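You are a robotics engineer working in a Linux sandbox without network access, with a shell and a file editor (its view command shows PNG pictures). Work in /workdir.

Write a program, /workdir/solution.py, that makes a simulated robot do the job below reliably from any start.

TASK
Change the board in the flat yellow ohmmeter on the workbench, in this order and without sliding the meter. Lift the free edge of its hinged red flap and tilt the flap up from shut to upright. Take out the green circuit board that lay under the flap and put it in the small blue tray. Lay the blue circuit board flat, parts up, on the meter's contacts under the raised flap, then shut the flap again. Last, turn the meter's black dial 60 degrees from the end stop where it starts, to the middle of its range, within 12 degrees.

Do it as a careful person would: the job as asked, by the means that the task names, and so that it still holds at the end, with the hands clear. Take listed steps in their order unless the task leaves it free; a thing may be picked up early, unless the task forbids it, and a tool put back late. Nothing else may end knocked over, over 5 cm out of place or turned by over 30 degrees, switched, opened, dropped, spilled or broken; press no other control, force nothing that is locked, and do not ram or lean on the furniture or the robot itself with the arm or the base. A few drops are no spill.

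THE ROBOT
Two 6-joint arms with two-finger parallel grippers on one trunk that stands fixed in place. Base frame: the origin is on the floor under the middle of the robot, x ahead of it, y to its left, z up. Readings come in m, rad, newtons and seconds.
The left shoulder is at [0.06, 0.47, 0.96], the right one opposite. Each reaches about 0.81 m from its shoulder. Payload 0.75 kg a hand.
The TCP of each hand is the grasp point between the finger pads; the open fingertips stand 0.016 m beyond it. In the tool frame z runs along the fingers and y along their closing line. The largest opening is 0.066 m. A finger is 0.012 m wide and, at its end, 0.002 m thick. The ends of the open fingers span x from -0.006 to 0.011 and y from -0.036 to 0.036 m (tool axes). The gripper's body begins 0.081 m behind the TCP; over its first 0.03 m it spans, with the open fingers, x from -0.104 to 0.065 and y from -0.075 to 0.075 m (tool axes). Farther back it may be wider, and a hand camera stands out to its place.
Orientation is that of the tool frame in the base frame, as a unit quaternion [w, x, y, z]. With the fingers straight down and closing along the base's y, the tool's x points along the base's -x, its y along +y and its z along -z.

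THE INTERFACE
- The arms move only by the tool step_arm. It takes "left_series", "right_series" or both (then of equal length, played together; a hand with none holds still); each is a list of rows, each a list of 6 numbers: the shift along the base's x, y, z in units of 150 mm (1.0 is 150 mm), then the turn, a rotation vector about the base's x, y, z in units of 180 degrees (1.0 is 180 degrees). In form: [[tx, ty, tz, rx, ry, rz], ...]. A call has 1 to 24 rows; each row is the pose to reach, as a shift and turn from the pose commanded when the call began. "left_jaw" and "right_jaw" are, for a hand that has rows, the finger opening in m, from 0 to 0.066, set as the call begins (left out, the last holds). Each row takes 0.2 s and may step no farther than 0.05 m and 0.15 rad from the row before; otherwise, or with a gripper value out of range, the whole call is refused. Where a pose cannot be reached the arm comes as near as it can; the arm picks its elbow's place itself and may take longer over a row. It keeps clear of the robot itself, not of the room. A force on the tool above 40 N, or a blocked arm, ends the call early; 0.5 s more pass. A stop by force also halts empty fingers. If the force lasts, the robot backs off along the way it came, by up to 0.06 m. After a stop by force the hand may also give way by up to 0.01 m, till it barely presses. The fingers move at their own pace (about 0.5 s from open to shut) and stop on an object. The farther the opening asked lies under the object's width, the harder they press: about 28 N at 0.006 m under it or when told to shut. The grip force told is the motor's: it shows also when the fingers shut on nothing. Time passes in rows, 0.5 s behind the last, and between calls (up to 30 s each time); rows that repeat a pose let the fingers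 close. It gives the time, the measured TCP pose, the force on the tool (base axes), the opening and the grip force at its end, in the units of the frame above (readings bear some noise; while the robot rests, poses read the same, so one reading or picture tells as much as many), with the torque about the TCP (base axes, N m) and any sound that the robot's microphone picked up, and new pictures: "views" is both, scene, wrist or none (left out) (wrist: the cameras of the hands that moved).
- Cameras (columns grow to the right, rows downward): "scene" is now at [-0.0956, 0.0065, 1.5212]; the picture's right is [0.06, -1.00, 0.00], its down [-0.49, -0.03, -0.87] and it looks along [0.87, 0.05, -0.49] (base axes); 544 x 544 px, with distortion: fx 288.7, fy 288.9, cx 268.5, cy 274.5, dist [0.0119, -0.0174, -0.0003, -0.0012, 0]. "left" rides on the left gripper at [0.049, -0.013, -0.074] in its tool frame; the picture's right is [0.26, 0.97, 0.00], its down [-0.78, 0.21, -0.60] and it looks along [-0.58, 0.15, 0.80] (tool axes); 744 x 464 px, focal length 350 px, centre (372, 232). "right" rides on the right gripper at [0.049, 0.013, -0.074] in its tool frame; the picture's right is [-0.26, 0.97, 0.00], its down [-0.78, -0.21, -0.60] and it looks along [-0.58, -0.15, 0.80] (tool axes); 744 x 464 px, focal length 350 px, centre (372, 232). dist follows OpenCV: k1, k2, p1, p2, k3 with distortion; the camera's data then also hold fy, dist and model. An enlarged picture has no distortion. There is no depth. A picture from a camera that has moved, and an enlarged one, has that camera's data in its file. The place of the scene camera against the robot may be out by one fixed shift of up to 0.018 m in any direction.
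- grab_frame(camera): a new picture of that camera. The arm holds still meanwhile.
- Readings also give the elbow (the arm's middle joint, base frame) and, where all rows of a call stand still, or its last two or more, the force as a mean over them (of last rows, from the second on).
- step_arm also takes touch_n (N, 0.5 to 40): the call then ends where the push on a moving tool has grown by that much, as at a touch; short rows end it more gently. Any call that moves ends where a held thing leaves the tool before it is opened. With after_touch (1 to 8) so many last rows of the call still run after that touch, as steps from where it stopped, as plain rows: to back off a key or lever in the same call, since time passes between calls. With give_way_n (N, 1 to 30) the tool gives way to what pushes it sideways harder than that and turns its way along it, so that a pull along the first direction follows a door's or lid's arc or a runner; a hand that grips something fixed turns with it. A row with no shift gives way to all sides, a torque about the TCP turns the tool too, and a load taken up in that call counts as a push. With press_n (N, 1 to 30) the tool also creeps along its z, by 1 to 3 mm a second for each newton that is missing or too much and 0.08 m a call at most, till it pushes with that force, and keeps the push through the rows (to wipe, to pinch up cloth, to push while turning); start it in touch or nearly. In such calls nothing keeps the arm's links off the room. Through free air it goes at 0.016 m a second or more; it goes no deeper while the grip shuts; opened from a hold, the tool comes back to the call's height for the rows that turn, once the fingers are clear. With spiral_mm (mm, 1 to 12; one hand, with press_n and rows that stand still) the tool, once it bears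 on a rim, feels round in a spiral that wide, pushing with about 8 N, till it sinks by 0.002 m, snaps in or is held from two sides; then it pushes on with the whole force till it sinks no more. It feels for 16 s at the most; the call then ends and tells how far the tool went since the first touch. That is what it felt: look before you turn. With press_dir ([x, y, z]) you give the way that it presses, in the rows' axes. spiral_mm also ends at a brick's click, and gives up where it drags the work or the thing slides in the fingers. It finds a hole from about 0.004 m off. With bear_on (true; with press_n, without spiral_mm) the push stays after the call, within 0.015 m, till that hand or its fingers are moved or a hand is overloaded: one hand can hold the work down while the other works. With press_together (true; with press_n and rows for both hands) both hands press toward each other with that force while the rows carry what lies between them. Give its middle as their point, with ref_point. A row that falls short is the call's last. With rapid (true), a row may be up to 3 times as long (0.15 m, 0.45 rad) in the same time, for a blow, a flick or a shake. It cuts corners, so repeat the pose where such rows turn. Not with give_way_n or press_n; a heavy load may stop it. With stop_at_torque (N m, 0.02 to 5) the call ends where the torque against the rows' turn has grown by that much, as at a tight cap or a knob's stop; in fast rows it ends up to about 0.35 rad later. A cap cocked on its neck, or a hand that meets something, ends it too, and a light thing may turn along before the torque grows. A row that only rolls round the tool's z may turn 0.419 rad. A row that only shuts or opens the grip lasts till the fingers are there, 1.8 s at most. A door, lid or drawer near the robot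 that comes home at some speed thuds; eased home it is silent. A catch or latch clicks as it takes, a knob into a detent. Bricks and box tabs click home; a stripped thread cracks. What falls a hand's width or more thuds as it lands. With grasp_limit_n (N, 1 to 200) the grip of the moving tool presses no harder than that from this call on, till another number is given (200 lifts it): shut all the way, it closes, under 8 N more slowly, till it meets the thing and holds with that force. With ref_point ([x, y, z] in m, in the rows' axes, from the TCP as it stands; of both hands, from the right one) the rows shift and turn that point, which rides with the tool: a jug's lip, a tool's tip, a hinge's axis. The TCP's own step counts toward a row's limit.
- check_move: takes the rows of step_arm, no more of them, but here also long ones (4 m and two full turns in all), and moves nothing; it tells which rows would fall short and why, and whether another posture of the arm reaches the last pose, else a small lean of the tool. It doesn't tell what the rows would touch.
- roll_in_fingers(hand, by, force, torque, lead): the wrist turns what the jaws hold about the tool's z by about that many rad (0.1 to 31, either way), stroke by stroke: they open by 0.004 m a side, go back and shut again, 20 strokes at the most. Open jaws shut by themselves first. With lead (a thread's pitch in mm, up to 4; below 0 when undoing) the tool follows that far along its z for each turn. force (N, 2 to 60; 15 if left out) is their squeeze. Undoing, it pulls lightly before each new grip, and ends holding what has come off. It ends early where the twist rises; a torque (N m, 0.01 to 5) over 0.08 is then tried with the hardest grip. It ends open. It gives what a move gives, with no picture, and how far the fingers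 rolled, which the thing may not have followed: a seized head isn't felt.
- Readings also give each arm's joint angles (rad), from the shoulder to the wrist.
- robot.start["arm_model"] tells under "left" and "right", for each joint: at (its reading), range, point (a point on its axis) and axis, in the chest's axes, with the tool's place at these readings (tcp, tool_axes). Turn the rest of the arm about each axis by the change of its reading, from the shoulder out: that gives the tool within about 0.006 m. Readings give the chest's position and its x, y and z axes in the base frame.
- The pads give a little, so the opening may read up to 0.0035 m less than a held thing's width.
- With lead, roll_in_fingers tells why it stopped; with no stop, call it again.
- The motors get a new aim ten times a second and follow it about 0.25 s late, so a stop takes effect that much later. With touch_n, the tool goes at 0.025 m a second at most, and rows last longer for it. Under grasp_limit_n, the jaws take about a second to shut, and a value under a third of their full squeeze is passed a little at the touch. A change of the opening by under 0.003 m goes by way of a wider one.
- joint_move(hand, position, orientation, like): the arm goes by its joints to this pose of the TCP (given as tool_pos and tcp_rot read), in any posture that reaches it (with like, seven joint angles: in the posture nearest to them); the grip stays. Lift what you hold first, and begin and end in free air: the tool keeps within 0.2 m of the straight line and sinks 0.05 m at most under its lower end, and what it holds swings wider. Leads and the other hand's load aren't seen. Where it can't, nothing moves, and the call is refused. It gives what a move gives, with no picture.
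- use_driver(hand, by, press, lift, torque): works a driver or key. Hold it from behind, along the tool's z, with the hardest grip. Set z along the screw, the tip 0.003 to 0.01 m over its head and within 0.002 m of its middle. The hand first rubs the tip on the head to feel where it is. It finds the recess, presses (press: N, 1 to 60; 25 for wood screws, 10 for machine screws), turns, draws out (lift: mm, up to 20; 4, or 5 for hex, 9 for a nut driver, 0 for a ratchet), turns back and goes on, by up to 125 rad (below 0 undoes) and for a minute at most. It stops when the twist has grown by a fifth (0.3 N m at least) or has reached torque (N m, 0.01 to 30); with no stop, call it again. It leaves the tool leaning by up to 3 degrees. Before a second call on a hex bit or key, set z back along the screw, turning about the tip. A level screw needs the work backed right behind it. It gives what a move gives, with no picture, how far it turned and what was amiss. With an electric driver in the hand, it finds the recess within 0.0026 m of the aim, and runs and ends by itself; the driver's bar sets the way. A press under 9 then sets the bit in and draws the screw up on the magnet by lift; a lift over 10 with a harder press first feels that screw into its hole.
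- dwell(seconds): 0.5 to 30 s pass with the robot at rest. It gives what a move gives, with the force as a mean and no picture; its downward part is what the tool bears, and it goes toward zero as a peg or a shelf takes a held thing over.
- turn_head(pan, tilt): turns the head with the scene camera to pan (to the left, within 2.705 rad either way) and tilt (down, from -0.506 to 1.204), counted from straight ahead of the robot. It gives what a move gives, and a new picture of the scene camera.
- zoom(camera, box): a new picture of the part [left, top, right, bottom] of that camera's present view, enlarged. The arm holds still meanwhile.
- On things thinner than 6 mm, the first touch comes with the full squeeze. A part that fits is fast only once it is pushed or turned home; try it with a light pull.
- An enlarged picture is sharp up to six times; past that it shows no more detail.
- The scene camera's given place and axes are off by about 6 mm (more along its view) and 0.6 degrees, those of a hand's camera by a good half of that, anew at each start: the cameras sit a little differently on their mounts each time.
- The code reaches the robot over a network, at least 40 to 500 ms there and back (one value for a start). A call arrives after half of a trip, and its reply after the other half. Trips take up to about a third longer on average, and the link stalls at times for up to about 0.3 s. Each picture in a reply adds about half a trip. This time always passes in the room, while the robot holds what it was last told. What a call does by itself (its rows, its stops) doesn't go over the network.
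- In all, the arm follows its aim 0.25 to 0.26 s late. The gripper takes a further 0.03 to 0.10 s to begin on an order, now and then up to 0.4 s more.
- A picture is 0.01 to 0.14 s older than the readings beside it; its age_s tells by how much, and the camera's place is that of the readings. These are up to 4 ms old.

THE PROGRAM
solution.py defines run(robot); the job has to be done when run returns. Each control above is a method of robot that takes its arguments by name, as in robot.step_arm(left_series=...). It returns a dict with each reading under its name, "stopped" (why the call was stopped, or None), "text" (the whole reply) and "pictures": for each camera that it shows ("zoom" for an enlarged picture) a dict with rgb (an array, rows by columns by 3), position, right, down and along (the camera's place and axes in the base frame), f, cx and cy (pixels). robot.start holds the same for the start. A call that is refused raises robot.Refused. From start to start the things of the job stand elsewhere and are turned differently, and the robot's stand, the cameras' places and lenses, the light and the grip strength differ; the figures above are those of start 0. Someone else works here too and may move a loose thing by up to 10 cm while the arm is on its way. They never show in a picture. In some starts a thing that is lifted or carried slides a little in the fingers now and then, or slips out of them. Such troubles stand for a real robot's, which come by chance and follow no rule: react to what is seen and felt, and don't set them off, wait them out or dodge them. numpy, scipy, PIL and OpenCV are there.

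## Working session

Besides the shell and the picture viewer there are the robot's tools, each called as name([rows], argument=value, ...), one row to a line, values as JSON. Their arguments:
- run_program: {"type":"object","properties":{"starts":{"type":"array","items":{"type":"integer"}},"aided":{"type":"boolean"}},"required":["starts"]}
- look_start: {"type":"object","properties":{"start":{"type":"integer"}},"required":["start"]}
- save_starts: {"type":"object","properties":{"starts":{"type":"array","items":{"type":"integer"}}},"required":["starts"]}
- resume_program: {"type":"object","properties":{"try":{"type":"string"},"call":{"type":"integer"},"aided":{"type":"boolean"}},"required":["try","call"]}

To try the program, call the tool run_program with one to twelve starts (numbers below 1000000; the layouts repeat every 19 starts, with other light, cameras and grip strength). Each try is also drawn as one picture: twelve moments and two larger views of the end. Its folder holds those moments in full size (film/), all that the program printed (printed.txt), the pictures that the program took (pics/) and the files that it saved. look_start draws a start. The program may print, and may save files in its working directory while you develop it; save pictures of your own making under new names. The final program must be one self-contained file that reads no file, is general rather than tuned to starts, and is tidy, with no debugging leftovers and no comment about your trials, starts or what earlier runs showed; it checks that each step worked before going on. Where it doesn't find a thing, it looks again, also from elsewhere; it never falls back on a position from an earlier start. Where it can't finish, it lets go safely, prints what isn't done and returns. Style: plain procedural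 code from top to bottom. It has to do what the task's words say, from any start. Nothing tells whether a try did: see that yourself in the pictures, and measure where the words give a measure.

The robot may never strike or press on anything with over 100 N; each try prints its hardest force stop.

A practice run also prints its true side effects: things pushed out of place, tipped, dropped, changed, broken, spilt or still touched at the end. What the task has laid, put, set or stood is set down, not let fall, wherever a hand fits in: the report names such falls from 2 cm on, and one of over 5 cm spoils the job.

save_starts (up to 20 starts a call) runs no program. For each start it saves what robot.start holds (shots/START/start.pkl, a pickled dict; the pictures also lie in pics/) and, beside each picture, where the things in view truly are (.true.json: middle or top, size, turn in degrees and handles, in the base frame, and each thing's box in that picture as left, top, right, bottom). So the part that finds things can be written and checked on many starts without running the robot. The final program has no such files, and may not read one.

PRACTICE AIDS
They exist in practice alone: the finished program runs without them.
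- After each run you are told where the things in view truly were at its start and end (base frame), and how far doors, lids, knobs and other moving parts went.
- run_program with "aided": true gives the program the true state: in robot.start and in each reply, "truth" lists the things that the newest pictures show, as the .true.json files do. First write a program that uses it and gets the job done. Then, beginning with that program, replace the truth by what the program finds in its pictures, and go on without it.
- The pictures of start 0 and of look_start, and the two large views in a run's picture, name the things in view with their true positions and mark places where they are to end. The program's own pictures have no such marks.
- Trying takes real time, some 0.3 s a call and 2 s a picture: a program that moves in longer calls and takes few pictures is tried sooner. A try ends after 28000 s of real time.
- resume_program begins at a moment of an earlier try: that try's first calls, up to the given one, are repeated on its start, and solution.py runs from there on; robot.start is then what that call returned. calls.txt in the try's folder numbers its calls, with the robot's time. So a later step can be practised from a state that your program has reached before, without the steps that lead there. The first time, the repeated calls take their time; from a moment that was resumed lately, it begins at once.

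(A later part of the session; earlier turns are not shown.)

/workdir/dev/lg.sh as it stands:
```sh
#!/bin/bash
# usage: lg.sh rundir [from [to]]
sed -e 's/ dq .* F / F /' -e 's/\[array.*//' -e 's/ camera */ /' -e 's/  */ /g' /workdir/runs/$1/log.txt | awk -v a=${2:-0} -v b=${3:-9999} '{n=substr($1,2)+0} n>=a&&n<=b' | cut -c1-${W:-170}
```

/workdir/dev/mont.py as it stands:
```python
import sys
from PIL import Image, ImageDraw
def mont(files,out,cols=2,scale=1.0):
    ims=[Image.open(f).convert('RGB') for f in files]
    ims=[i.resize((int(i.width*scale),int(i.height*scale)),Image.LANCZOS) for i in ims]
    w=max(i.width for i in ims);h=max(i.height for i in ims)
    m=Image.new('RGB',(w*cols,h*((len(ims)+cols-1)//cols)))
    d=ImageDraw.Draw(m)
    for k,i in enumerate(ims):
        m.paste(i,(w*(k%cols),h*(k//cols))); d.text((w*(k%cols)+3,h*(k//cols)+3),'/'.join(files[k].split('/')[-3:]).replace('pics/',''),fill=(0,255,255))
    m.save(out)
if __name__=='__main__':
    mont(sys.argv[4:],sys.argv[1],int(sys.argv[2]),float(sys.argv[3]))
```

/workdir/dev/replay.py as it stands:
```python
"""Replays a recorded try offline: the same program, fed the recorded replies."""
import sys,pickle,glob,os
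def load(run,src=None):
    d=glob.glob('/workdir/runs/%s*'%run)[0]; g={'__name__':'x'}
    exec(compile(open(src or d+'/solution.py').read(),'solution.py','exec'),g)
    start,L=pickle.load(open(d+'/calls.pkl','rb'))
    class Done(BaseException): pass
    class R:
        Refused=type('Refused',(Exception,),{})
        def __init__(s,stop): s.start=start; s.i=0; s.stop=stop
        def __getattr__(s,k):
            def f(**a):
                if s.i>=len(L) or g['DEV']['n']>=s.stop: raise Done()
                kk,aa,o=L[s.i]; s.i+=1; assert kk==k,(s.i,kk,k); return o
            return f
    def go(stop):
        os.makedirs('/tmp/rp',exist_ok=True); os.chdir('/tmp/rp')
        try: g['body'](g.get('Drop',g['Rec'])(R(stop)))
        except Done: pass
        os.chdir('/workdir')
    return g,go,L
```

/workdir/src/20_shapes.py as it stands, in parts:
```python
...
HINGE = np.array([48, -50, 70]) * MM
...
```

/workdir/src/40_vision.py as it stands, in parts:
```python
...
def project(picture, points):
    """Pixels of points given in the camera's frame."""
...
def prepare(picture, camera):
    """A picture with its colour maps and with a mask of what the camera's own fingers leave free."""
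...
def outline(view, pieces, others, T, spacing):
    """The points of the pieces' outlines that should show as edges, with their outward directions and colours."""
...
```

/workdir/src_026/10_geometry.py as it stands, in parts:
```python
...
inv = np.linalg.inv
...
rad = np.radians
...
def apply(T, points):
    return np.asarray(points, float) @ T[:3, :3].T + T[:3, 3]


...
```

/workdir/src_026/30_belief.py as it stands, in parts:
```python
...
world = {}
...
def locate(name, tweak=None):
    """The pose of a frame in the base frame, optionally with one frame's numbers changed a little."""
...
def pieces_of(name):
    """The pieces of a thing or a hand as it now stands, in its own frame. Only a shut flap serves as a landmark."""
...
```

run_program(starts=[212,213,214,215,216,217,218,219,220,221,222,223])

```text
start 212: the program ran to its end; ended at 328 s after 125 calls; force stops 0; side effects: none; picture: runs/031_start212/film.png
truly, at the start (base frame, m): ohmmeter clamp middle [0.6, -0.135, 0.871], turned to -0.0 degrees (shut 0.0, open 100.0); circuit board middle [0.608, -0.135, 0.84], turned 90.0 degrees; parts tray middle [0.624, 0.131, 0.812], turned 136.0 degrees; circuit board middle [0.725, -0.237, 0.806], turned 168.0 degrees; ohmmeter range dial middle [0.586, -0.04, 0.846], turned to -0.0 degrees (shut 0.0, open 120.0); battery middle [0.59, -0.305, 0.807], turned 180.0 degrees; ohmmeter middle [0.608, -0.085, 0.833], turned -90.0 degrees
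truly, at the end (base frame, m): ohmmeter clamp middle [0.599, -0.134, 0.871], turned to -0.0 degrees (shut 0.0, open 100.0); circuit board middle [0.62, 0.133, 0.81], turned 136.0 degrees; parts tray middle [0.624, 0.131, 0.812], turned 136.0 degrees; circuit board middle [0.605, -0.133, 0.84], turned -89.0 degrees; ohmmeter contacts top [0.607, -0.134, 0.834], turned -89.0 degrees; ohmmeter range dial middle [0.585, -0.039, 0.846], turned to 61.4 degrees (shut 0.0, open 120.0)
truly, parts that move: ohmmeter clamp turns from 0 (shut) to 100 (open) degrees: -0 at the start, -0 to 91.2 on the way, -0 at the end; ohmmeter range dial turns from 0 (shut) to 120 (open) degrees: -0 at the start, -0 to 61.4 on the way, 61.4 at the end; pillar drill chuck guard turns from 0 (shut) to 120 (open) degrees: 0 at the start, 0 to 0 on the way, 0 at the end; pillar drill chuck turns from 0 (shut) to 360 (open) degrees: 0 at the start, 0 to 0 on the way, 0 at the end; pillar drill quill slides from 0 (shut) to 60 (open) mm: -0 at the start, -0 to -0 on the way, -0 at the end; disc sander switch turns from 0 (shut) to 50 (open) degrees: -0 at the start, -0 to -0 on the way, -0 at the end; workshop bench second drawer slides from 0 (shut) to 330 (open) mm: 0 at the start, 0 to 0 on the way, 0 at the end; pillar drill feed lever turns from 0 (shut) to 90 (open) degrees: -0 at the start, -0 to -0 on the way, -0 at the end
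The board is changed and the dial is set.
calls 125 cpu 61

start 213: the program ran to its end; ended at 271 s after 99 calls; force stops 0; side effects: none; picture: runs/031_start213/film.png
truly, at the start (base frame, m): ohmmeter clamp middle [0.6, -0.04, 0.871], turned to -0.0 degrees (shut 0.0, open 100.0); circuit board middle [0.608, -0.04, 0.84], turned 90.0 degrees; parts tray middle [0.686, 0.218, 0.812], turned 162.0 degrees; circuit board middle [0.7, -0.15, 0.806], turned 83.0 degrees; ohmmeter range dial middle [0.586, 0.055, 0.846], turned to -0.0 degrees (shut 0.0, open 120.0); ohmmeter middle [0.608, 0.01, 0.833], turned -90.0 degrees; hand brush middle [0.615, -0.53, 0.839], turned 93.0 degrees; motor block middle [0.69, -0.755, 0.813], turned -80.0 degrees; buzzer block middle [0.69, -0.68, 0.813], turned -70.0 degrees
truly, at the end (base frame, m): ohmmeter clamp middle [0.6, -0.039, 0.871], turned to -0.0 degrees (shut 0.0, open 100.0); circuit board middle [0.679, 0.222, 0.81], turned 163.0 degrees; parts tray middle [0.686, 0.218, 0.812], turned 162.0 degrees; circuit board middle [0.61, -0.04, 0.84], turned 89.0 degrees; ohmmeter contacts top [0.608, -0.039, 0.834], turned -90.0 degrees; ohmmeter range dial middle [0.587, 0.056, 0.846], turned to 59.1 degrees (shut 0.0, open 120.0); hand brush middle [0.615, -0.53, 0.839], turned 93.0 degrees
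truly, parts that move: ohmmeter clamp turns from 0 (shut) to 100 (open) degrees: -0 at the start, -0 to 94.5 on the way, -0 at the end; ohmmeter range dial turns from 0 (shut) to 120 (open) degrees: -0 at the start, -0 to 59.1 on the way, 59.1 at the end; pillar drill chuck guard turns from 0 (shut) to 120 (open) degrees: 0 at the start, 0 to 0 on the way, 0 at the end; pillar drill switch turns from 0 (shut) to 50 (open) degrees: -0 at the start, -0 to -0 on the way, -0 at the end; pillar drill chuck turns from 0 (shut) to 360 (open) degrees: 0 at the start, 0 to 0 on the way, 0 at the end; pillar drill quill slides from 0 (shut) to 60 (open) mm: -0 at the start, -0 to -0 on the way, -0 at the end; pillar drill feed lever turns from 0 (shut) to 90 (open) degrees: -0 at the start, -0 to -0 on the way, -0 at the end; soldering station temperature dial turns from 0 (shut) to 180 (open) degrees: 0 at the start, 0 to 0 on the way, 0 at the end
The board is changed and the dial is set.
calls 99 cpu 39

start 214: the program ran to its end; ended at 324 s after 108 calls; force stops 0; side effects: none; picture: runs/031_start214/film.png
truly, at the start (base frame, m): ohmmeter clamp middle [0.6, -0.074, 0.871], turned to -0.0 degrees (shut 0.0, open 100.0); circuit board middle [0.608, -0.074, 0.84], turned 90.0 degrees; parts tray middle [0.646, 0.19, 0.812], turned -76.0 degrees; circuit board middle [0.698, -0.229, 0.806], turned 12.0 degrees; ohmmeter range dial middle [0.586, 0.021, 0.846], turned to -0.0 degrees (shut 0.0, open 120.0); battery middle [0.59, -0.244, 0.807], turned 180.0 degrees; ohmmeter middle [0.608, -0.024, 0.833], turned -90.0 degrees
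truly, at the end (base frame, m): ohmmeter clamp middle [0.6, -0.073, 0.871], turned to -0.0 degrees (shut 0.0, open 100.0); circuit board middle [0.657, 0.19, 0.81], turned -165.0 degrees; parts tray middle [0.646, 0.19, 0.812], turned -76.0 degrees; circuit board middle [0.607, -0.074, 0.84], turned 90.0 degrees; ohmmeter contacts top [0.608, -0.073, 0.834], turned -90.0 degrees; ohmmeter range dial middle [0.586, 0.022, 0.846], turned to 59.7 degrees (shut 0.0, open 120.0); hand brush middle [0.615, -0.68, 0.839], turned 93.0 degrees
truly, parts that move: ohmmeter clamp turns from 0 (shut) to 100 (open) degrees: -0 at the start, -0 to 92.7 on the way, -0 at the end; ohmmeter range dial turns from 0 (shut) to 120 (open) degrees: -0 at the start, -0 to 59.7 on the way, 59.7 at the end; pillar drill chuck guard turns from 0 (shut) to 120 (open) degrees: 0 at the start, 0 to 0 on the way, 0 at the end; pillar drill switch turns from 0 (shut) to 50 (open) degrees: -0 at the start, -0 to -0 on the way, -0 at the end; pillar drill chuck turns from 0 (shut) to 360 (open) degrees: 0 at the start, 0 to 0 on the way, 0 at the end; pillar drill quill slides from 0 (shut) to 60 (open) mm: -0 at the start, -0 to -0 on the way, -0 at the end; pillar drill feed lever turns from 0 (shut) to 90 (open) degrees: -0 at the start, -0 to -0 on the way, -0 at the end; disc sander switch turns from 0 (shut) to 50 (open) degrees: -0 at the start, -0 to -0 on the way, -0 at the end
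The board is changed and the dial is set.
calls 108 cpu 95

start 215: the program ran to its end; ended at 245 s after 109 calls; force stops 0; side effects: none; picture: runs/031_start215/film.png
truly, at the start (base frame, m): ohmmeter clamp middle [0.6, -0.111, 0.871], turned to -0.0 degrees (shut 0.0, open 100.0); circuit board middle [0.608, -0.111, 0.84], turned 90.0 degrees; parts tray middle [0.659, 0.231, 0.812], turned 52.0 degrees; circuit board middle [0.686, -0.233, 0.806], turned -115.0 degrees; ohmmeter range dial middle [0.586, -0.016, 0.846], turned to -0.0 degrees (shut 0.0, open 120.0); battery middle [0.59, -0.281, 0.807], turned 180.0 degrees; ohmmeter middle [0.608, -0.061, 0.833], turned -90.0 degrees
truly, at the end (base frame, m): ohmmeter clamp middle [0.601, -0.111, 0.871], turned to -0.0 degrees (shut 0.0, open 100.0); circuit board middle [0.657, 0.223, 0.81], turned 144.0 degrees; parts tray middle [0.659, 0.231, 0.812], turned 52.0 degrees; circuit board middle [0.608, -0.111, 0.84], turned -91.0 degrees; ohmmeter contacts top [0.609, -0.111, 0.834], turned -91.0 degrees; ohmmeter range dial middle [0.589, -0.016, 0.846], turned to 60.8 degrees (shut 0.0, open 120.0)
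truly, parts that move: ohmmeter clamp turns from 0 (shut) to 100 (open) degrees: -0 at the start, -0 to 92 on the way, -0 at the end; ohmmeter range dial turns from 0 (shut) to 120 (open) degrees: -0 at the start, -0 to 60.8 on the way, 60.8 at the end; pillar drill chuck guard turns from 0 (shut) to 120 (open) degrees: 0 at the start, 0 to 0 on the way, 0 at the end; pillar drill switch turns from 0 (shut) to 50 (open) degrees: -0 at the start, -0 to -0 on the way, -0 at the end; pillar drill chuck turns from 0 (shut) to 360 (open) degrees: 0 at the start, 0 to 0 on the way, 0 at the end; pillar drill quill slides from 0 (shut) to 60 (open) mm: -0 at the start, -0 to -0 on the way, -0 at the end; pillar drill feed lever turns from 0 (shut) to 90 (open) degrees: -0 at the start, -0 to -0 on the way, -0 at the end; workshop bench third drawer slides from 0 (shut) to 330 (open) mm: 0 at the start, 0 to 0 on the way, 0 at the end
The board is changed and the dial is set.
calls 109 cpu 54

start 216: the program ran to its end; ended at 253 s after 112 calls; force stops 0; side effects: none; picture: runs/031_start216/film.png
truly, at the start (base frame, m): ohmmeter clamp middle [0.6, -0.045, 0.871], turned to -0.0 degrees (shut 0.0, open 100.0); circuit board middle [0.608, -0.045, 0.84], turned 90.0 degrees; parts tray middle [0.588, 0.208, 0.812], turned 90.0 degrees; circuit board middle [0.579, -0.165, 0.806], turned 3.0 degrees; ohmmeter range dial middle [0.586, 0.05, 0.846], turned to -0.0 degrees (shut 0.0, open 120.0); battery middle [0.59, -0.215, 0.807], turned 180.0 degrees; ohmmeter middle [0.608, 0.005, 0.833], turned -90.0 degrees
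truly, at the end (base frame, m): ohmmeter clamp middle [0.599, -0.044, 0.871], turned to -0.0 degrees (shut 0.0, open 100.0); circuit board middle [0.594, 0.208, 0.81], turned 180.0 degrees; parts tray middle [0.587, 0.212, 0.812], turned 90.0 degrees; circuit board middle [0.606, -0.045, 0.84], turned 90.0 degrees; ohmmeter contacts top [0.607, -0.044, 0.834], turned -89.0 degrees; ohmmeter range dial middle [0.583, 0.05, 0.846], turned to 63.0 degrees (shut 0.0, open 120.0)
truly, parts that move: ohmmeter clamp turns from 0 (shut) to 100 (open) degrees: -0 at the start, -0 to 93.6 on the way, -0 at the end; ohmmeter range dial turns from 0 (shut) to 120 (open) degrees: -0 at the start, -0 to 63 on the way, 63 at the end; pillar drill chuck guard turns from 0 (shut) to 120 (open) degrees: 0 at the start, 0 to 0 on the way, 0 at the end; pillar drill chuck turns from 0 (shut) to 360 (open) degrees: 0 at the start, 0 to 0 on the way, 0 at the end; pillar drill quill slides from 0 (shut) to 60 (open) mm: -0 at the start, -0 to -0 on the way, -0 at the end; pillar drill feed lever turns from 0 (shut) to 90 (open) degrees: -0 at the start, -0 to -0 on the way, -0 at the end; disc sander switch turns from 0 (shut) to 50 (open) degrees: -0 at the start, -0 to -0 on the way, -0 at the end; workshop bench third drawer slides from 0 (shut) to 330 (open) mm: 0 at the start, 0 to 0 on the way, 0 at the end
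The board is changed and the dial is set.
calls 112 cpu 50

start 217: the program ran to its end; ended at 280 s after 125 calls; force stops 0; side effects: none; picture: runs/031_start217/film.png
truly, at the start (base frame, m): ohmmeter clamp middle [0.637, -0.16, 0.871], turned to -0.0 degrees (shut 0.0, open 100.0); circuit board middle [0.645, -0.16, 0.84], turned 90.0 degrees; parts tray middle [0.614, 0.212, 0.812], turned 24.0 degrees; circuit board middle [0.592, -0.279, 0.806], turned 173.0 degrees; ohmmeter range dial middle [0.623, -0.065, 0.846], turned to -0.0 degrees (shut 0.0, open 120.0); battery middle [0.628, -0.33, 0.807], turned -180.0 degrees; ohmmeter middle [0.645, -0.11, 0.833], turned -90.0 degrees
truly, at the end (base frame, m): ohmmeter clamp middle [0.637, -0.16, 0.871], turned to -0.0 degrees (shut 0.0, open 100.0); circuit board middle [0.617, 0.204, 0.81], turned 115.0 degrees; parts tray middle [0.614, 0.212, 0.812], turned 24.0 degrees; circuit board middle [0.643, -0.16, 0.84], turned 90.0 degrees; ohmmeter range dial middle [0.622, -0.065, 0.846], turned to 62.1 degrees (shut 0.0, open 120.0)
truly, parts that move: ohmmeter clamp turns from 0 (shut) to 100 (open) degrees: -0 at the start, -0 to 91.1 on the way, -0 at the end; ohmmeter range dial turns from 0 (shut) to 120 (open) degrees: -0 at the start, -0 to 62.1 on the way, 62.1 at the end; pillar drill chuck guard turns from 0 (shut) to 120 (open) degrees: 0 at the start, 0 to 0 on the way, 0 at the end; pillar drill chuck turns from 0 (shut) to 360 (open) degrees: 0 at the start, 0 to 0 on the way, 0 at the end; pillar drill quill slides from 0 (shut) to 60 (open) mm: -0 at the start, -0 to -0 on the way, -0 at the end; pillar drill feed lever turns from 0 (shut) to 90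 (open) degrees: -0 at the start, -0 to -0 on the way, -0 at the end; soldering station temperature dial turns from 0 (shut) to 180 (open) degrees: 0 at the start, 0 to 0 on the way, 0 at the end; workshop bench third drawer slides from 0 (shut) to 330 (open) mm: 0 at the start, 0 to 0 on the way, 0 at the end
The board is changed and the dial is set.
calls 125 cpu 57

start 218: the program ran to its end; ended at 319 s after 123 calls; force stops 0; side effects: none; picture: runs/031_start218/film.png
truly, at the start (base frame, m): ohmmeter clamp middle [0.6, -0.142, 0.871], turned to -0.0 degrees (shut 0.0, open 100.0); circuit board middle [0.608, -0.142, 0.84], turned 90.0 degrees; parts tray middle [0.6, 0.095, 0.812], turned -171.0 degrees; circuit board middle [0.61, -0.243, 0.806], turned 118.0 degrees; ohmmeter contacts top [0.608, -0.142, 0.834], turned -90.0 degrees; ohmmeter range dial middle [0.586, -0.047, 0.846], turned to -0.0 degrees (shut 0.0, open 120.0); battery middle [0.59, -0.312, 0.807], turned -180.0 degrees; ohmmeter middle [0.608, -0.092, 0.833], turned -90.0 degrees
truly, at the end (base frame, m): ohmmeter clamp middle [0.6, -0.141, 0.871], turned to -0.0 degrees (shut 0.0, open 100.0); circuit board middle [0.599, 0.089, 0.81], turned 98.0 degrees; parts tray middle [0.6, 0.095, 0.812], turned -171.0 degrees; circuit board middle [0.609, -0.141, 0.84], turned 90.0 degrees; ohmmeter range dial middle [0.586, -0.046, 0.846], turned to 60.2 degrees (shut 0.0, open 120.0); hand brush middle [0.615, -0.63, 0.839], turned 93.0 degrees
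truly, parts that move: ohmmeter clamp turns from 0 (shut) to 100 (open) degrees: -0 at the start, -0 to 92.8 on the way, -0 at the end; ohmmeter range dial turns from 0 (shut) to 120 (open) degrees: -0 at the start, -0 to 60.2 on the way, 60.2 at the end; pillar drill chuck guard turns from 0 (shut) to 120 (open) degrees: 0 at the start, 0 to 0 on the way, 0 at the end; pillar drill chuck turns from 0 (shut) to 360 (open) degrees: 0 at the start, 0 to 0 on the way, 0 at the end; pillar drill quill slides from 0 (shut) to 60 (open) mm: -0 at the start, -0 to -0 on the way, -0 at the end; pillar drill feed lever turns from 0 (shut) to 90 (open) degrees: -0 at the start, -0 to -0 on the way, -0 at the end; workshop bench third drawer slides from 0 (shut) to 330 (open) mm: 0 at the start, 0 to 0 on the way, 0 at the end; soldering station temperature dial turns from 0 (shut) to 180 (open) degrees: 0 at the start, 0 to 0 on the way, 0 at the end
The board is changed and the dial is set.
calls 123 cpu 60

start 219: the program ran to its end; ended at 332 s after 106 calls; force stops 0; side effects: none; picture: runs/031_start219/film.png
truly, at the start (base frame, m): ohmmeter clamp middle [0.6, -0.105, 0.871], turned to -0.0 degrees (shut 0.0, open 100.0); circuit board middle [0.608, -0.105, 0.84], turned 90.0 degrees; parts tray middle [0.641, 0.141, 0.812], turned -93.0 degrees; circuit board middle [0.664, -0.273, 0.806], turned 104.0 degrees; ohmmeter range dial middle [0.586, -0.01, 0.846], turned to -0.0 degrees (shut 0.0, open 120.0); battery middle [0.59, -0.275, 0.807], turned 180.0 degrees; ohmmeter middle [0.608, -0.055, 0.833], turned -90.0 degrees
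truly, at the end (base frame, m): ohmmeter clamp middle [0.6, -0.104, 0.871], turned to -0.0 degrees (shut 0.0, open 100.0); circuit board middle [0.643, 0.14, 0.81], turned 175.0 degrees; parts tray middle [0.64, 0.141, 0.812], turned -94.0 degrees; circuit board middle [0.606, -0.103, 0.84], turned 89.0 degrees; ohmmeter contacts top [0.608, -0.104, 0.834], turned -90.0 degrees; ohmmeter range dial middle [0.586, -0.009, 0.846], turned to 59.7 degrees (shut 0.0, open 120.0)
truly, parts that move: ohmmeter clamp turns from 0 (shut) to 100 (open) degrees: -0 at the start, -0 to 92.5 on the way, -0 at the end; ohmmeter range dial turns from 0 (shut) to 120 (open) degrees: -0 at the start, -0 to 59.7 on the way, 59.7 at the end; pillar drill chuck guard turns from 0 (shut) to 120 (open) degrees: 0 at the start, 0 to 0 on the way, 0 at the end; pillar drill chuck turns from 0 (shut) to 360 (open) degrees: 0 at the start, 0 to 0 on the way, 0 at the end; pillar drill quill slides from 0 (shut) to 60 (open) mm: -0 at the start, -0 to -0 on the way, -0 at the end; pillar drill feed lever turns from 0 (shut) to 90 (open) degrees: -0 at the start, -0 to -0 on the way, -0 at the end; disc sander switch turns from 0 (shut) to 50 (open) degrees: -0 at the start, -0 to -0 on the way, -0 at the end; pillar drill switch turns from 0 (shut) to 50 (open) degrees: -0 at the start, -0 to -0 on the way, -0 at the end
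The board is changed and the dial is set.
calls 106 cpu 130

start 220: the program ran to its end; ended at 273 s after 112 calls; force stops 0; side effects: none; picture: runs/031_start220/film.png
truly, at the start (base frame, m): ohmmeter clamp middle [0.6, -0.105, 0.871], turned to -0.0 degrees (shut 0.0, open 100.0); circuit board middle [0.608, -0.105, 0.84], turned 90.0 degrees; parts tray middle [0.604, 0.2, 0.812], turned 59.0 degrees; circuit board middle [0.675, -0.249, 0.806], turned 108.0 degrees; ohmmeter range dial middle [0.586, -0.01, 0.846], turned to -0.0 degrees (shut 0.0, open 120.0); battery middle [0.59, -0.275, 0.807], turned 180.0 degrees; ohmmeter middle [0.608, -0.055, 0.833], turned -90.0 degrees
truly, at the end (base frame, m): ohmmeter clamp middle [0.601, -0.106, 0.871], turned to -0.0 degrees (shut 0.0, open 100.0); circuit board middle [0.607, 0.198, 0.81], turned 143.0 degrees; parts tray middle [0.604, 0.2, 0.812], turned 59.0 degrees; circuit board middle [0.608, -0.107, 0.84], turned 89.0 degrees; ohmmeter contacts top [0.609, -0.106, 0.834], turned -91.0 degrees; ohmmeter range dial middle [0.588, -0.011, 0.846], turned to 59.4 degrees (shut 0.0, open 120.0); hand brush middle [0.615, -0.68, 0.839], turned 93.0 degrees
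truly, parts that move: ohmmeter clamp turns from 0 (shut) to 100 (open) degrees: -0 at the start, -0 to 91.6 on the way, -0 at the end; ohmmeter range dial turns from 0 (shut) to 120 (open) degrees: -0 at the start, -0 to 59.4 on the way, 59.4 at the end; pillar drill chuck guard turns from 0 (shut) to 120 (open) degrees: 0 at the start, 0 to 0 on the way, 0 at the end; pillar drill chuck turns from 0 (shut) to 360 (open) degrees: 0 at the start, 0 to 0 on the way, 0 at the end; pillar drill quill slides from 0 (shut) to 60 (open) mm: -0 at the start, -0 to -0 on the way, -0 at the end; pillar drill feed lever turns from 0 (shut) to 90 (open) degrees: -0 at the start, -0 to -0 on the way, -0 at the end; soldering station temperature dial turns from 0 (shut) to 180 (open) degrees: 0 at the start, 0 to 0 on the way, 0 at the end; workshop bench third drawer slides from 0 (shut) to 330 (open) mm: 0 at the start, 0 to 0 on the way, 0 at the end
The board is changed and the dial is set.
calls 112 cpu 54

start 221: the program ran to its end; ended at 272 s after 124 calls; force stops 0; side effects: none; picture: runs/031_start221/film.png
truly, at the start (base frame, m): ohmmeter clamp middle [0.627, -0.16, 0.871], turned to -0.0 degrees (shut 0.0, open 100.0); circuit board middle [0.635, -0.16, 0.84], turned 90.0 degrees; parts tray middle [0.612, 0.22, 0.812], turned -177.0 degrees; circuit board middle [0.696, -0.276, 0.806], turned 103.0 degrees; ohmmeter range dial middle [0.613, -0.065, 0.846], turned to -0.0 degrees (shut 0.0, open 120.0); ohmmeter middle [0.635, -0.11, 0.833], turned -90.0 degrees
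truly, at the end (base frame, m): ohmmeter clamp middle [0.626, -0.16, 0.871], turned to -0.0 degrees (shut 0.0, open 100.0); circuit board middle [0.614, 0.216, 0.81], turned 93.0 degrees; parts tray middle [0.612, 0.22, 0.812], turned -177.0 degrees; circuit board middle [0.637, -0.159, 0.84], turned 91.0 degrees; ohmmeter contacts top [0.635, -0.16, 0.834], turned -89.0 degrees; ohmmeter range dial middle [0.612, -0.065, 0.846], turned to 61.7 degrees (shut 0.0, open 120.0); hand brush middle [0.615, -0.68, 0.839], turned 93.0 degrees
truly, parts that move: ohmmeter clamp turns from 0 (shut) to 100 (open) degrees: -0 at the start, -0 to 92.7 on the way, -0 at the end; ohmmeter range dial turns from 0 (shut) to 120 (open) degrees: -0 at the start, -0 to 61.7 on the way, 61.7 at the end; pillar drill chuck guard turns from 0 (shut) to 120 (open) degrees: 0 at the start, 0 to 0 on the way, 0 at the end; pillar drill chuck turns from 0 (shut) to 360 (open) degrees: 0 at the start, 0 to 0 on the way, 0 at the end; pillar drill quill slides from 0 (shut) to 60 (open) mm: -0 at the start, -0 to -0 on the way, -0 at the end; pillar drill feed lever turns from 0 (shut) to 90 (open) degrees: -0 at the start, -0 to -0 on the way, -0 at the end; soldering station temperature dial turns from 0 (shut) to 180 (open) degrees: 0 at the start, 0 to 0 on the way, 0 at the end; workshop bench third drawer slides from 0 (shut) to 330 (open) mm: 0 at the start, 0 to 0 on the way, 0 at the end
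The board is changed and the dial is set.
calls 124 cpu 55

start 222: the program ran to its end; ended at 332 s after 125 calls; force stops 0; side effects: none; picture: runs/031_start222/film.png
truly, at the start (base frame, m): ohmmeter clamp middle [0.631, -0.16, 0.871], turned to -0.0 degrees (shut 0.0, open 100.0); circuit board middle [0.639, -0.16, 0.84], turned 90.0 degrees; parts tray middle [0.615, 0.114, 0.812], turned 173.0 degrees; circuit board middle [0.635, -0.271, 0.806], turned 1.0 degrees; ohmmeter range dial middle [0.617, -0.065, 0.846], turned to -0.0 degrees (shut 0.0, open 120.0); ohmmeter middle [0.639, -0.11, 0.833], turned -90.0 degrees; battery middle [0.621, -0.33, 0.807], turned 180.0 degrees
truly, at the end (base frame, m): ohmmeter clamp middle [0.631, -0.16, 0.871], turned to -0.0 degrees (shut 0.0, open 100.0); circuit board middle [0.613, 0.115, 0.81], turned 175.0 degrees; parts tray middle [0.615, 0.114, 0.812], turned 173.0 degrees; circuit board middle [0.637, -0.16, 0.84], turned 89.0 degrees; ohmmeter range dial middle [0.618, -0.065, 0.846], turned to 59.8 degrees (shut 0.0, open 120.0); hand brush middle [0.615, -0.68, 0.839], turned 93.0 degrees
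truly, parts that move: ohmmeter clamp turns from 0 (shut) to 100 (open) degrees: -0 at the start, -0 to 92.5 on the way, -0 at the end; ohmmeter range dial turns from 0 (shut) to 120 (open) degrees: -0 at the start, -0 to 59.8 on the way, 59.8 at the end; pillar drill chuck guard turns from 0 (shut) to 120 (open) degrees: 0 at the start, 0 to 0 on the way, 0 at the end; pillar drill chuck turns from 0 (shut) to 360 (open) degrees: 0 at the start, 0 to 0 on the way, 0 at the end; pillar drill quill slides from 0 (shut) to 60 (open) mm: -0 at the start, -0 to -0 on the way, -0 at the end; pillar drill feed lever turns from 0 (shut) to 90 (open) degrees: -0 at the start, -0 to -0 on the way, -0 at the end; soldering station temperature dial turns from 0 (shut) to 180 (open) degrees: 0 at the start, 0 to 0 on the way, 0 at the end; workshop bench third drawer slides from 0 (shut) to 330 (open) mm: 0 at the start, 0 to 0 on the way, 0 at the end
The board is changed and the dial is set.
calls 125 cpu 84

start 223: the program ran to its end; ended at 314 s after 129 calls; force stops 0; side effects: none; picture: runs/031_start223/film.png
truly, at the start (base frame, m): ohmmeter clamp middle [0.6, -0.129, 0.871], turned to -0.0 degrees (shut 0.0, open 100.0); circuit board middle [0.608, -0.129, 0.84], turned 90.0 degrees; parts tray middle [0.596, 0.098, 0.812], turned 93.0 degrees; circuit board middle [0.652, -0.236, 0.806], turned 0.0 degrees; ohmmeter range dial middle [0.586, -0.034, 0.846], turned to -0.0 degrees (shut 0.0, open 120.0); battery middle [0.59, -0.299, 0.807], turned 180.0 degrees; ohmmeter middle [0.608, -0.079, 0.833], turned -90.0 degrees
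truly, at the end (base frame, m): ohmmeter clamp middle [0.6, -0.129, 0.871], turned to -0.0 degrees (shut 0.0, open 100.0); circuit board middle [0.606, 0.1, 0.81], turned -176.0 degrees; parts tray middle [0.596, 0.098, 0.812], turned 93.0 degrees; circuit board middle [0.606, -0.128, 0.84], turned 91.0 degrees; ohmmeter contacts top [0.608, -0.129, 0.834], turned -90.0 degrees; ohmmeter range dial middle [0.586, -0.034, 0.846], turned to 60.0 degrees (shut 0.0, open 120.0)
truly, parts that move: ohmmeter clamp turns from 0 (shut) to 100 (open) degrees: -0 at the start, -0 to 92 on the way, -0 at the end; ohmmeter range dial turns from 0 (shut) to 120 (open) degrees: -0 at the start, -0 to 60 on the way, 60 at the end; pillar drill chuck guard turns from 0 (shut) to 120 (open) degrees: 0 at the start, 0 to 0 on the way, 0 at the end; pillar drill chuck turns from 0 (shut) to 360 (open) degrees: 0 at the start, 0 to 0 on the way, 0 at the end; pillar drill quill slides from 0 (shut) to 60 (open) mm: -0 at the start, -0 to -0 on the way, -0 at the end; disc sander switch turns from 0 (shut) to 50 (open) degrees: -0 at the start, -0 to -0 on the way, -0 at the end; workshop bench second drawer slides from 0 (shut) to 330 (open) mm: 0 at the start, 0 to 0 on the way, 0 at the end; pillar drill feed lever turns from 0 (shut) to 90 (open) degrees: -0 at the start, -0 to -0 on the way, -0 at the end
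The board is changed and the dial is set.
calls 129 cpu 61
```

```bash
cd /workdir; cat dev/sm.sh; for r in runs/031_*; do echo "$(basename $r): $(grep -h 'state' $r/log.txt | awk '{printf "%s:%s ", substr($3,1,1), $4}') | flap $(grep -h ' flap ' $r/log.txt | awk '{printf "%s ", $6}') | dial $(grep -h ' dial ' $r/log.txt | awk '{printf "%s ", $10}') | $(grep -c 'STOP' $r/log.txt) $(grep -h TEXT $r/log.txt | cut -c1-80 | tr '\n' ';')"; done
```

```text
#!/bin/bash
# short summary of a try: states, angles, weak sights
for r in "$@"; do echo "== $r"; awk '
/state/{printf "%s %s@%s; ",$1,$3,$4}
/STOP|TEXT/{printf "%s; ",substr($0,1,140)}
/ flap share/{printf "%s flap %s(%s); ",$1,$6,$4}
/ dial max/{printf "%s dial %s(%s); ",$1,$10,$8}
/doubt/{if($NF>2.5)printf "%s DOUBT %.1f; ",$1,$NF}
/sight/{ if($7<0.5 && !($3=="meter" && $4!="scene")) printf "%s !%s/%s %s; ",$1,$3,substr($4,1,1),$7; else if($9>4) printf "%s ?%s/%s s%s; ",$1,$3,substr($4,1,1),$9}
END{print ""}' /workdir/runs/$r/log.txt; done
031_start212: g:meter g:right g:left b:bench b:right b:meter b:right  | flap 0.0 93.0 104.0 93.0 0.0 0.0  | dial 60.5 -0.1 -0.5  | 0 
031_start213: g:meter g:left b:bench b:right  | flap 0.5 101.0 101.0 -1.5 -1.5  | dial 59.8 1.6 1.6  | 0 
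031_start214: g:meter g:right g:left b:bench b:right  | flap 0.5 92.5 92.5 0.5 0.5  | dial 58.9 1.4 0.8  | 0 
031_start215: g:meter g:right g:left b:bench b:right  | flap 0.5 95.5 94.5 0.0 0.5  | dial 60.4 -0.7 -0.8  | 0 
031_start216: g:meter g:right g:left b:bench b:right  | flap 0.5 94.0 94.5 0.0 0.0  | dial 60.4 -1.6 -2.1  | 0 
031_start217: g:meter g:right g:left b:bench b:right  | flap 0.0 91.5 92.0 0.0 0.0  | dial 61.1 30.9 -1.5 -1.5  | 0 
031_start218: g:meter g:right g:left b:bench b:right  | flap 0.0 94.0 97.5 94.0 0.0 0.0  | dial 60.0 30.6 -0.1 -0.0  | 0 
031_start219: g:meter g:right g:left b:bench b:right  | flap 0.5 93.0 92.5 0.0 0.0  | dial 59.5 1.0 0.9  | 0 
031_start220: g:meter g:right g:left b:bench b:right  | flap 0.0 94.0 94.0 0.0 0.0  | dial 60.4 0.4 1.1  | 0 
031_start221: g:meter g:right g:left b:bench b:right  | flap 0.0 92.5 92.0 0.5 0.5  | dial 61.3 31.1 -1.5 -1.5  | 0 
031_start222: g:meter g:right g:left b:bench b:right  | flap 0.0 93.0 93.0 0.0 0.0  | dial 60.2 30.5 0.5 0.6  | 0 
031_start223: g:meter g:right g:left b:bench b:bench b:right  | flap 0.5 92.0 92.0 0.5 0.0  | dial 59.9 30.1 1.4 0.8  | 0 
```

```bash
cd /workdir && cat src/70_flap.py src/85_dial.py
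```

```text
# ---------------------------------------------------------------- the flap
# It is led loosely between the fingers, not gripped, so that nothing tugs at the meter.

FORK_RADIUS = 0.072
FORK_DEPTH = 0.017
FORK_OPENING = 0.024


def fork_pose(angle, azimuth, tilt, flip):
    """A tool pose that reaches in from the side with a finger on each face of the flap."""
    flap = flap_pose(angle)
    along = pointing(azimuth, tilt)[:, 2]
    closing = flap[:3, 2] - (flap[:3, 2] @ along) * along
    closing *= flip / norm(closing)
    axes = np.c_[np.cross(closing, along), closing, along]
    middle = apply(flap, [-FORK_RADIUS, np.sign(along[1]) * (FORK_DEPTH / 2 - 0.014), 0])
    tip = middle + along * FORK_DEPTH / 2 / abs(along[1])
    return locate('meter') @ pose(axes, tip - axes @ [0.0034, 0, 0.016])


def fork_slack(angle, azimuth, tilt):
    """The angle by which the flap trails the middle of the fork."""
    along = pointing(azimuth, tilt)[:, 2]
    sine = abs(flap_pose(angle)[:3, 2] @ along)
    return (FORK_OPENING * np.sqrt(1 - sine ** 2) - FORK_DEPTH * sine / abs(along[1]) - 0.006) / 2 / FORK_RADIUS


def plan_fork():
    boxes = obstacles(skip=('flap', 'tab', 'foot'))
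    options = []
    for hand, side, azimuth, tilt, flip in itertools.product(
            HANDS, (1, -1), rad(np.arange(50, 91, 5)), rad(np.arange(55, 81, 5)), (1, -1)):
        fork = (side * azimuth, tilt, flip)
        arc = [fork_pose(angle, *fork) for angle in rad(np.linspace(-6, 99, 8))]
        poses = [backed_off(arc[0], 0.05)] + arc + [backed_off(arc[-1], 0.05)]
        cost = strain(hand, *poses)
        if cost < np.inf and np.abs(np.diff([joints_for(hand, T) for T in poses], axis=0)).max() < 0.8:
            cost += room_cost(min(fork_slack(angle, *fork[:2]) for angle in (0, UPRIGHT)), rad(4.5), rad(0.5))
            options.append((cost, lambda poses=poses: room_cost(
                min(hand_gap(T, FORK_OPENING, boxes) for T in poses), 0.016, 0.004), (hand, fork)))
    plan = cheapest(options)[1]
    if plan is None:
        raise RuntimeError('the flap is out of reach')
    return plan


def swing_flap(goal):
    hand, fork = plan_fork()
    start = world['flap']
    withdraw(other_hand(hand))
    travel(hand, backed_off(fork_pose(start, *fork), 0.06))
    if not look(hand, 'meter'):
        return
    glide(hand, backed_off(fork_pose(start, *fork), 0.04), opening=FORK_OPENING + 0.004 + 0.012 * np.sin(start))
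    if not look(hand, 'meter'):
        return
    close_in(hand, backed_off(fork_pose(start, *fork), 0.025), backed_off(fork_pose(start, *fork), 0.04), 0.004)
    glide(hand, fork_pose(start, *fork), stride=0.008)
    end = goal + np.sign(goal - start) * fork_slack(goal, *fork[:2]) - rad(2) * (goal == 0)
    arc = np.linspace(start, end, int(abs(end - start) / rad(5)) + 2)
    glide(hand, *[fork_pose(angle, *fork) for angle in arc], opening=FORK_OPENING, free=False)
    world['flap'], world['flap shut'] = goal, False
    glide(hand, fork_pose(goal, *fork), opening=FORK_OPENING + 0.004 + 0.012 * np.sin(goal), free=False)
    glide(hand, backed_off(fork_pose(goal, *fork), 0.06))


def set_flap(goal, tolerance):
    for swings in range(6):
        if abs(measure_flap() - goal) <= tolerance:
            return
        if swings < 5:
            attempt(swing_flap, goal)
    raise RuntimeError(f"the flap stays at {np.degrees(world['flap']):.0f} degrees")


# ---------------------------------------------------------------- the dial
# Its mark sweeps from 60 degrees left of the meter's x axis to 60 degrees right of it.

DIAL_MIDDLE = 0.0
KNOB_OPENING = 0.044


def knob_pose(azimuth, tilt):
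    axes = pointing(azimuth, tilt)
    return locate('meter') @ pose(axes, KNOB - axes @ [0.0034, 0, 0.007])


def plan_stroke(turn):
    """A grip on the knob for as much of this turn as one stroke can do: (hand, azimuth, tilt, the stroke's turn)."""
    boxes = obstacles(skip=('knob', 'stem', 'body', 'display'))
    options = []
    for hand, azimuth, tilt, strokes in itertools.product(HANDS, rad(np.arange(-180, 180, 5)), TILTS, (1, 2, 3)):
        arc = [knob_pose(azimuth + share * turn / strokes, tilt) for share in np.linspace(0, 1, 4)]
        poses = arc + [backed_off(arc[0], 0.05), backed_off(arc[-1], 0.05)]
        options.append((strain(hand, *poses) + tilt_cost(tilt) / 2 + 2 * strokes, lambda poses=poses: room_cost(
            min(hand_gap(T, KNOB_OPENING, boxes) for T in poses), 0.014, 0.005), (hand, azimuth, tilt, turn / strokes)))
    plan = cheapest(options)[1]
    if plan is None:
        raise RuntimeError('the dial is out of reach')
    return plan


def stroke_dial(turn):
    hand, azimuth, tilt, turn = plan_stroke(turn)
    withdraw(other_hand(hand))
    travel(hand, backed_off(knob_pose(azimuth, tilt), 0.05))
    if not look(hand, 'meter'):
        return
    glide(hand, backed_off(knob_pose(azimuth, tilt), 0.02), opening=KNOB_OPENING)
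    if not look(hand, 'meter'):
        return
    close_in(hand, knob_pose(azimuth, tilt), backed_off(knob_pose(azimuth, tilt), 0.02), 0.002)
    if 0.022 < set_opening(hand, 0) < 0.032:
        arc = azimuth + np.linspace(0, turn, int(abs(turn) / rad(3)) + 2)[1:]
        glide(hand, *[knob_pose(angle, tilt) for angle in arc], stride=0.015, free=False)
    set_opening(hand, KNOB_OPENING)
    glide(hand, backed_off(locate(hand), 0.05), stride=0.01)


def set_dial(goal):
    for strokes in range(7):
        turn = wrap(goal - measure_dial())
        if abs(turn) < rad(6.5 if strokes < 4 else 9):
            return
        if strokes < 6:
            attempt(stroke_dial, turn)
    raise RuntimeError(f'the dial stays {abs(np.degrees(turn)):.0f} degrees off')
```

```bash
cd /workdir && grep -B3 " flap " runs/031_start213/log.txt | cut -c1-150 | head -24; echo; grep " flap " runs/031_start212/log.txt runs/031_start218/log.txt; echo; dev/sm.sh 031_start223 031_start212; ls runs/031_start213 | grep meter_s
```

```text
[17] meter@bench [604  13 792] y0 t0 tray@bench [676 221 793] y-17 t0 green@meter [604 -37 826] y-89 t0 blue@bench [ 696 -147  792] y-96 t0
[17] SNAP step0
[18]   sight meter  scene camera  share 0.92 surprise 0.4 [-1.   0.8 -1.1 -0.2 -0.1 -0. ]
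[18]   flap share 0.76 angle 0.5
--
[27] move right at [654.4 -47.4 930.6] miss [-0.7 -0.4 -5.3] dq [-2.4  9.  -1.5  5.7 10.  -2.8] F [26.0, 13.3, -6.2] open 0.0401
[28] move right at [630.6 -97.2 951.5] miss [-1.   0.9 -5.2] dq [ 0.4  8.6  2.  10.7  5.1 -6. ] F [23.8, 12.0, -5.6] open 0.0401
[29]   sight meter  scene camera  share 0.85 surprise 0.3 [-0.   1.1  0.3  0.1  0.1 -0.1]
[29]   flap share 0.89 angle 101.0
--
[66] meter@bench [604  17 799] y0 t0 tray@bench [676 226 799] y-18 t0 green@tray [674 233 802] y-17 t0 blue@meter [607 -34 832] y-88 t0
[66] SNAP step3
[67]   sight meter  scene camera  share 0.88 surprise 0.4 [-0.7  0.5 -2.6 -0.  -0.1 -0. ]
[67]   flap share 0.87 angle 101.0
--
[77] move right at [580.8 -45.5 868.5] miss [ 0.2  0.5 -2.4] dq [ 0.7  5.9 -3.4  2.2 -0.6 -4.6] F [17.6, 9.9, -10.8] open 0.0279
[78] move right at [559.5 -97.7 890.1] miss [ 2.2 -0.5 -1.4] dq [-0.6  5.8 -3.3 13.4 -3.  -7.2] F [16.4, 9.4, -8.6] open 0.0279
[79]   sight meter  scene camera  share 0.93 surprise 0.4 [-0.8  0.8  0.   0.2  0.1 -0.1]
[79]   flap share 0.81 angle -1.5
--
[95]   sight meter  scene camera  share 0.89 surprise 0.3 [-0.7  0.3 -0.9 -0.1 -0.1 -0. ]
[95]   dial max 219 med 65 conc 1.00 angle 1.6
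[96]   sight meter  scene camera  share 0.93 surprise 0.2 [-0.6  0.3  0.2 -0.  -0.   0. ]
[96]   flap share 0.80 angle -1.5

runs/031_start212/log.txt:[18]   flap share 0.81 angle 0.0
runs/031_start212/log.txt:[29]   flap share 0.83 angle 93.0
runs/031_start212/log.txt:[94]   flap share 0.00 angle 104.0
runs/031_start212/log.txt:[96]   flap share 0.84 angle 93.0
runs/031_start212/log.txt:[107]   flap share 0.84 angle 0.0
runs/031_start212/log.txt:[122]   flap share 0.85 angle 0.0
runs/031_start218/log.txt:[18]   flap share 0.82 angle 0.0
runs/031_start218/log.txt:[29]   flap share 0.84 angle 94.0
runs/031_start218/log.txt:[77]   flap share 0.23 angle 97.5
runs/031_start218/log.txt:[79]   flap share 0.85 angle 94.0
runs/031_start218/log.txt:[90]   flap share 0.83 angle 0.0
runs/031_start218/log.txt:[120]   flap share 0.86 angle 0.0

== 031_start223
[18] flap 0.5(0.81); [29] flap 92.0(0.88); [29] green@meter; [37] green@right; [49] green@left; [54] ?tray/l s6.3; [59] blue@bench; [62] !blue/r 0.07; [63] !blue/s 0.00; [63] DOUBT 6.7; [68] blue@bench; [75] blue@right; [86] flap 92.0(0.86); [98] flap 0.5(0.84); [100] dial 59.9(1.00); [111] dial 30.1(1.00); [124] dial 1.4(1.00); [125] dial 0.8(1.00); [126] flap 0.0(0.86); 
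== 031_start212
[18] flap 0.0(0.81); [29] flap 93.0(0.83); [29] green@meter; [37] green@right; [49] green@left; [58] blue@bench; [66] blue@right; [76] blue@meter; [84] blue@right; [94] flap 104.0(0.00); [96] flap 93.0(0.84); [107] flap 0.0(0.84); [109] dial 60.5(1.00); [120] dial -0.1(1.00); [121] dial -0.5(1.00); [122] flap 0.0(0.85); 
o005_meter_s.jpg
o007_meter_s.jpg
o018_meter_s.jpg
o029_meter_s.jpg
o067_meter_s.jpg
o079_meter_s.jpg
o081_meter_s.jpg
o094_meter_s.jpg
o095_meter_s.jpg
o096_meter_s.jpg
```

```bash
cd /workdir && cat > /tmp/t.py <<'E'
import sys; sys.path.insert(0,'dev')
from replay import load
g,go,L=load('031_start213'); go(29)
import numpy as np, cv2
globals().update({k:v for k,v in g.items() if not k.startswith('__')})
view=prepare(L[28][2]['pictures']['zoom'],'scene')
T=inv(locate('scene camera'))@locate('meter')
ims=[]
for a in (94.5,101):
    world['flap']=rad(a); world['flap shut']=True
    im=cv2.resize(view['rgb'][...,::-1],None,fx=3,fy=3,interpolation=cv2.INTER_CUBIC)
    P=outline(view,pieces_of('meter'),[],T,3)[0]
    for u in (project(view,apply(T,P))+.5)*3-.5: cv2.circle(im,(int(u[0]),int(u[1])),1,(255,255,0),-1)
    c=(project(view,apply(T,HINGE))*3).astype(int)
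    ims.append(im[max(0,c[1]-520):c[1]+250,c[0]-250:c[0]+250])
cv2.imwrite('/tmp/a.png',np.hstack(ims))
E
python3 /tmp/t.py; W=170 dev/lg.sh 031_start213 24 28
```

```text
[24] move right at [580.2 -47.4 867. ] miss [-2.2 0.5 -0.4] F [-15.8, -10.2, 4.4] open 0.0276
[26] move right at [657.6 -45.7 933. ] miss [-1.2 1.2 -2.6] F [-25.3, -9.6, 3.1] open 0.0242
[27] move right at [654.4 -47.4 930.6] miss [-0.7 -0.4 -5.3] F [26.0, 13.3, -6.2] open 0.0401
[28] move right at [630.6 -97.2 951.5] miss [-1. 0.9 -5.2] F [23.8, 12.0, -5.6] open 0.0401
```

View /tmp/a.png

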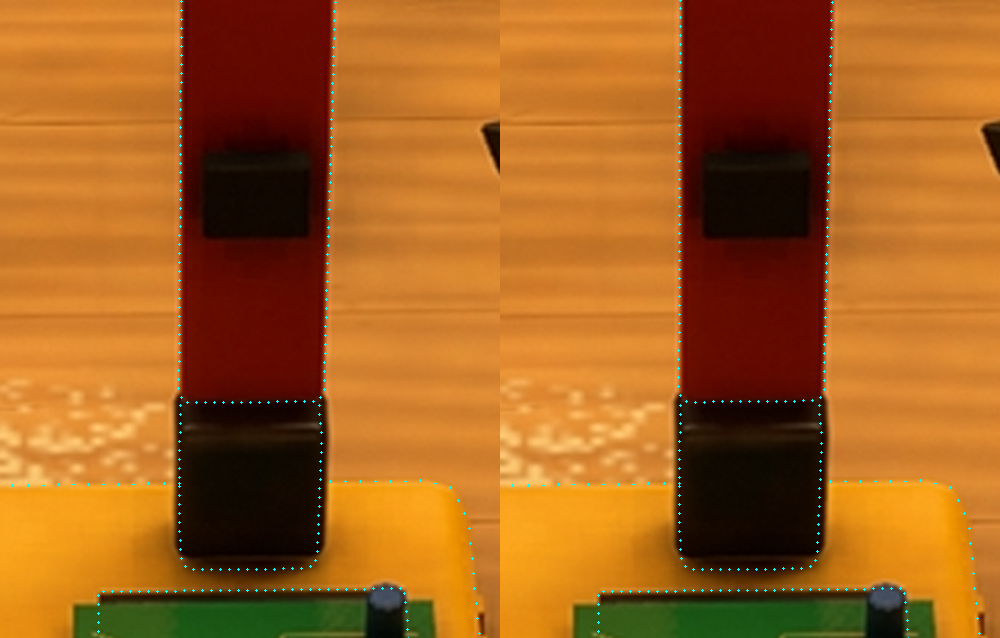

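```bash
cd /workdir && nproc; W=190 dev/lg.sh 031_start223 52 70; grep "SNAP\|meter@" runs/031_start223/log.txt | head -4; python3 dev/mont.py /tmp/m1.png 2 0.9 runs/031_start223/o054_tray_l.jpg runs/031_start223/o062_blue_r.jpg runs/031_start223/o063_blue_s.jpg runs/031_start223/o068_blue_s.jpg
```

```text
2
[52] move left at [582.6 94.7 854.2] miss [-0.5 0.2 -0.4] F [2.8, -2.4, 4.5] open 0.0491
[53] sight meter left share 0.75 surprise 2.5 [ 4.5 -17.4 27.4 11. 7.4 3.8]
[53] sight green left share 0.73 surprise 1.2 [ -7.6 6.4 -17.5 -2.2 -0.3 0.3]
[54] sight tray left share 0.81 surprise 6.3 [ 16.7 21.5 -15.4 -3.7 5.1 -6. ]
[54] sight meter left share 0.77 surprise 2.8 [10.5 -2.9 -4.6 0.6 0.3 0.1]
[54] doubt left ('tray',) 0.8261254835783471
[55] move left at [579.2 94.3 831.6] miss [-0.8 0.4 -1.9] F [-8.4, 8.5, 4.0] open 0.0491
[56] move left at [580.7 94.7 826.7] miss [0.6 0.9 0.2] F [-11.3, 12.7, 4.9] open 0.0491
[58] move left at [548.5 94.8 859.6] miss [ 1.8 0.6 -1.6] F [15.1, -14.9, -7.4] open 0.0562
[59] sight tray left share 0.83 surprise 2.7 [ 3.1 -12.4 1. -0.3 2.7 -2.6]
[59] sight green left share 0.67 surprise 2.2 [-2.4 13.5 12.6 6. 0.6 0.8]
[59] sight meter left share 0.60 surprise 2.8 [ 3.5 -4. 0.4 0.4 -0.6 1.5]
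[59] doubt left ('tray', 'green') 0.7267243769400319
[59] meter@bench [610 -78 801] y0 t0 tray@bench [590 95 798] y92 t0 green@tray [602 96 802] y2 t0 blue@bench [ 655 -235 800] y-179 t0
[59] SNAP step2
[59] state blue bench
[60] move left at [ 282.4 488.5 1119.1] miss [-1.4 -1.1 2.5] F [9.6, -0.6, 7.9] open 0.0661
[61] move right at [ 607.6 -228.7 861.6] miss [ 0.2 0.5 -2. ] F [-20.5, -14.0, 0.3] open 0.0661
[62] sight right right share 0.92 surprise 0.4 [-1.4 0.2 -0.5 0. -0. -0.1]
[62] sight blue right share 0.07 surprise 1.9 [13.6 11.8 1. -2.8 6.8 4.4]
[62] sight meter right share 0.00 surprise 0.0 [0. 0. 0. 0. 0. 0.]
[63] sight blue scene share 0.00 surprise 3.9 [ 0.4 -0.7 38.7 -7.2 8.4 0.1]
[63] doubt right ('blue',) 6.732197900980807
[64] sight meter scene share 0.83 surprise 0.5 [-0.6 0.5 1. -0.1 -0. -0.1]
[66] move right at [ 279.5 -517. 1117.4] miss [-0.1 0.4 0.9] F [10.2, -0.4, 6.5] open 0.0661
[68] sight blue scene share 0.87 surprise 0.4 [-0. 2.1 0.3 -0. 0. 0.1]
[68] state blue bench
[69] move right at [ 653.1 -285.2 862.5] miss [-1. 0.4 -0.3] F [-19.5, -9.6, 1.8] open 0.0661
[70] sight right right share 0.90 surprise 0.3 [-1.1 0.2 -0.4 0. -0. -0. ]
[70] sight blue right share 0.86 surprise 0.3 [-0.9 -4. 0.6 0.3 0.1 -0. ]
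[70] sight meter right share 0.00 surprise 0.0 [0. 0. 0. 0. 0. 0.]
[70] doubt right ('blue',) 0.9668775945740996
[17] meter@bench [609 -80 799] y0 t0 tray@bench [596  97 799] y93 t0 green@meter [ 609 -130  833] y-89 t0 blue@bench [ 653 -237  799] y-179 t0
[17] SNAP step0
[29] meter@bench [609 -79 802] y0 t0 tray@bench [596  98 802] y93 t0 green@meter [ 609 -129  836] y-89 t0 blue@bench [ 653 -236  802] y-179 t0
[29] SNAP step1
```

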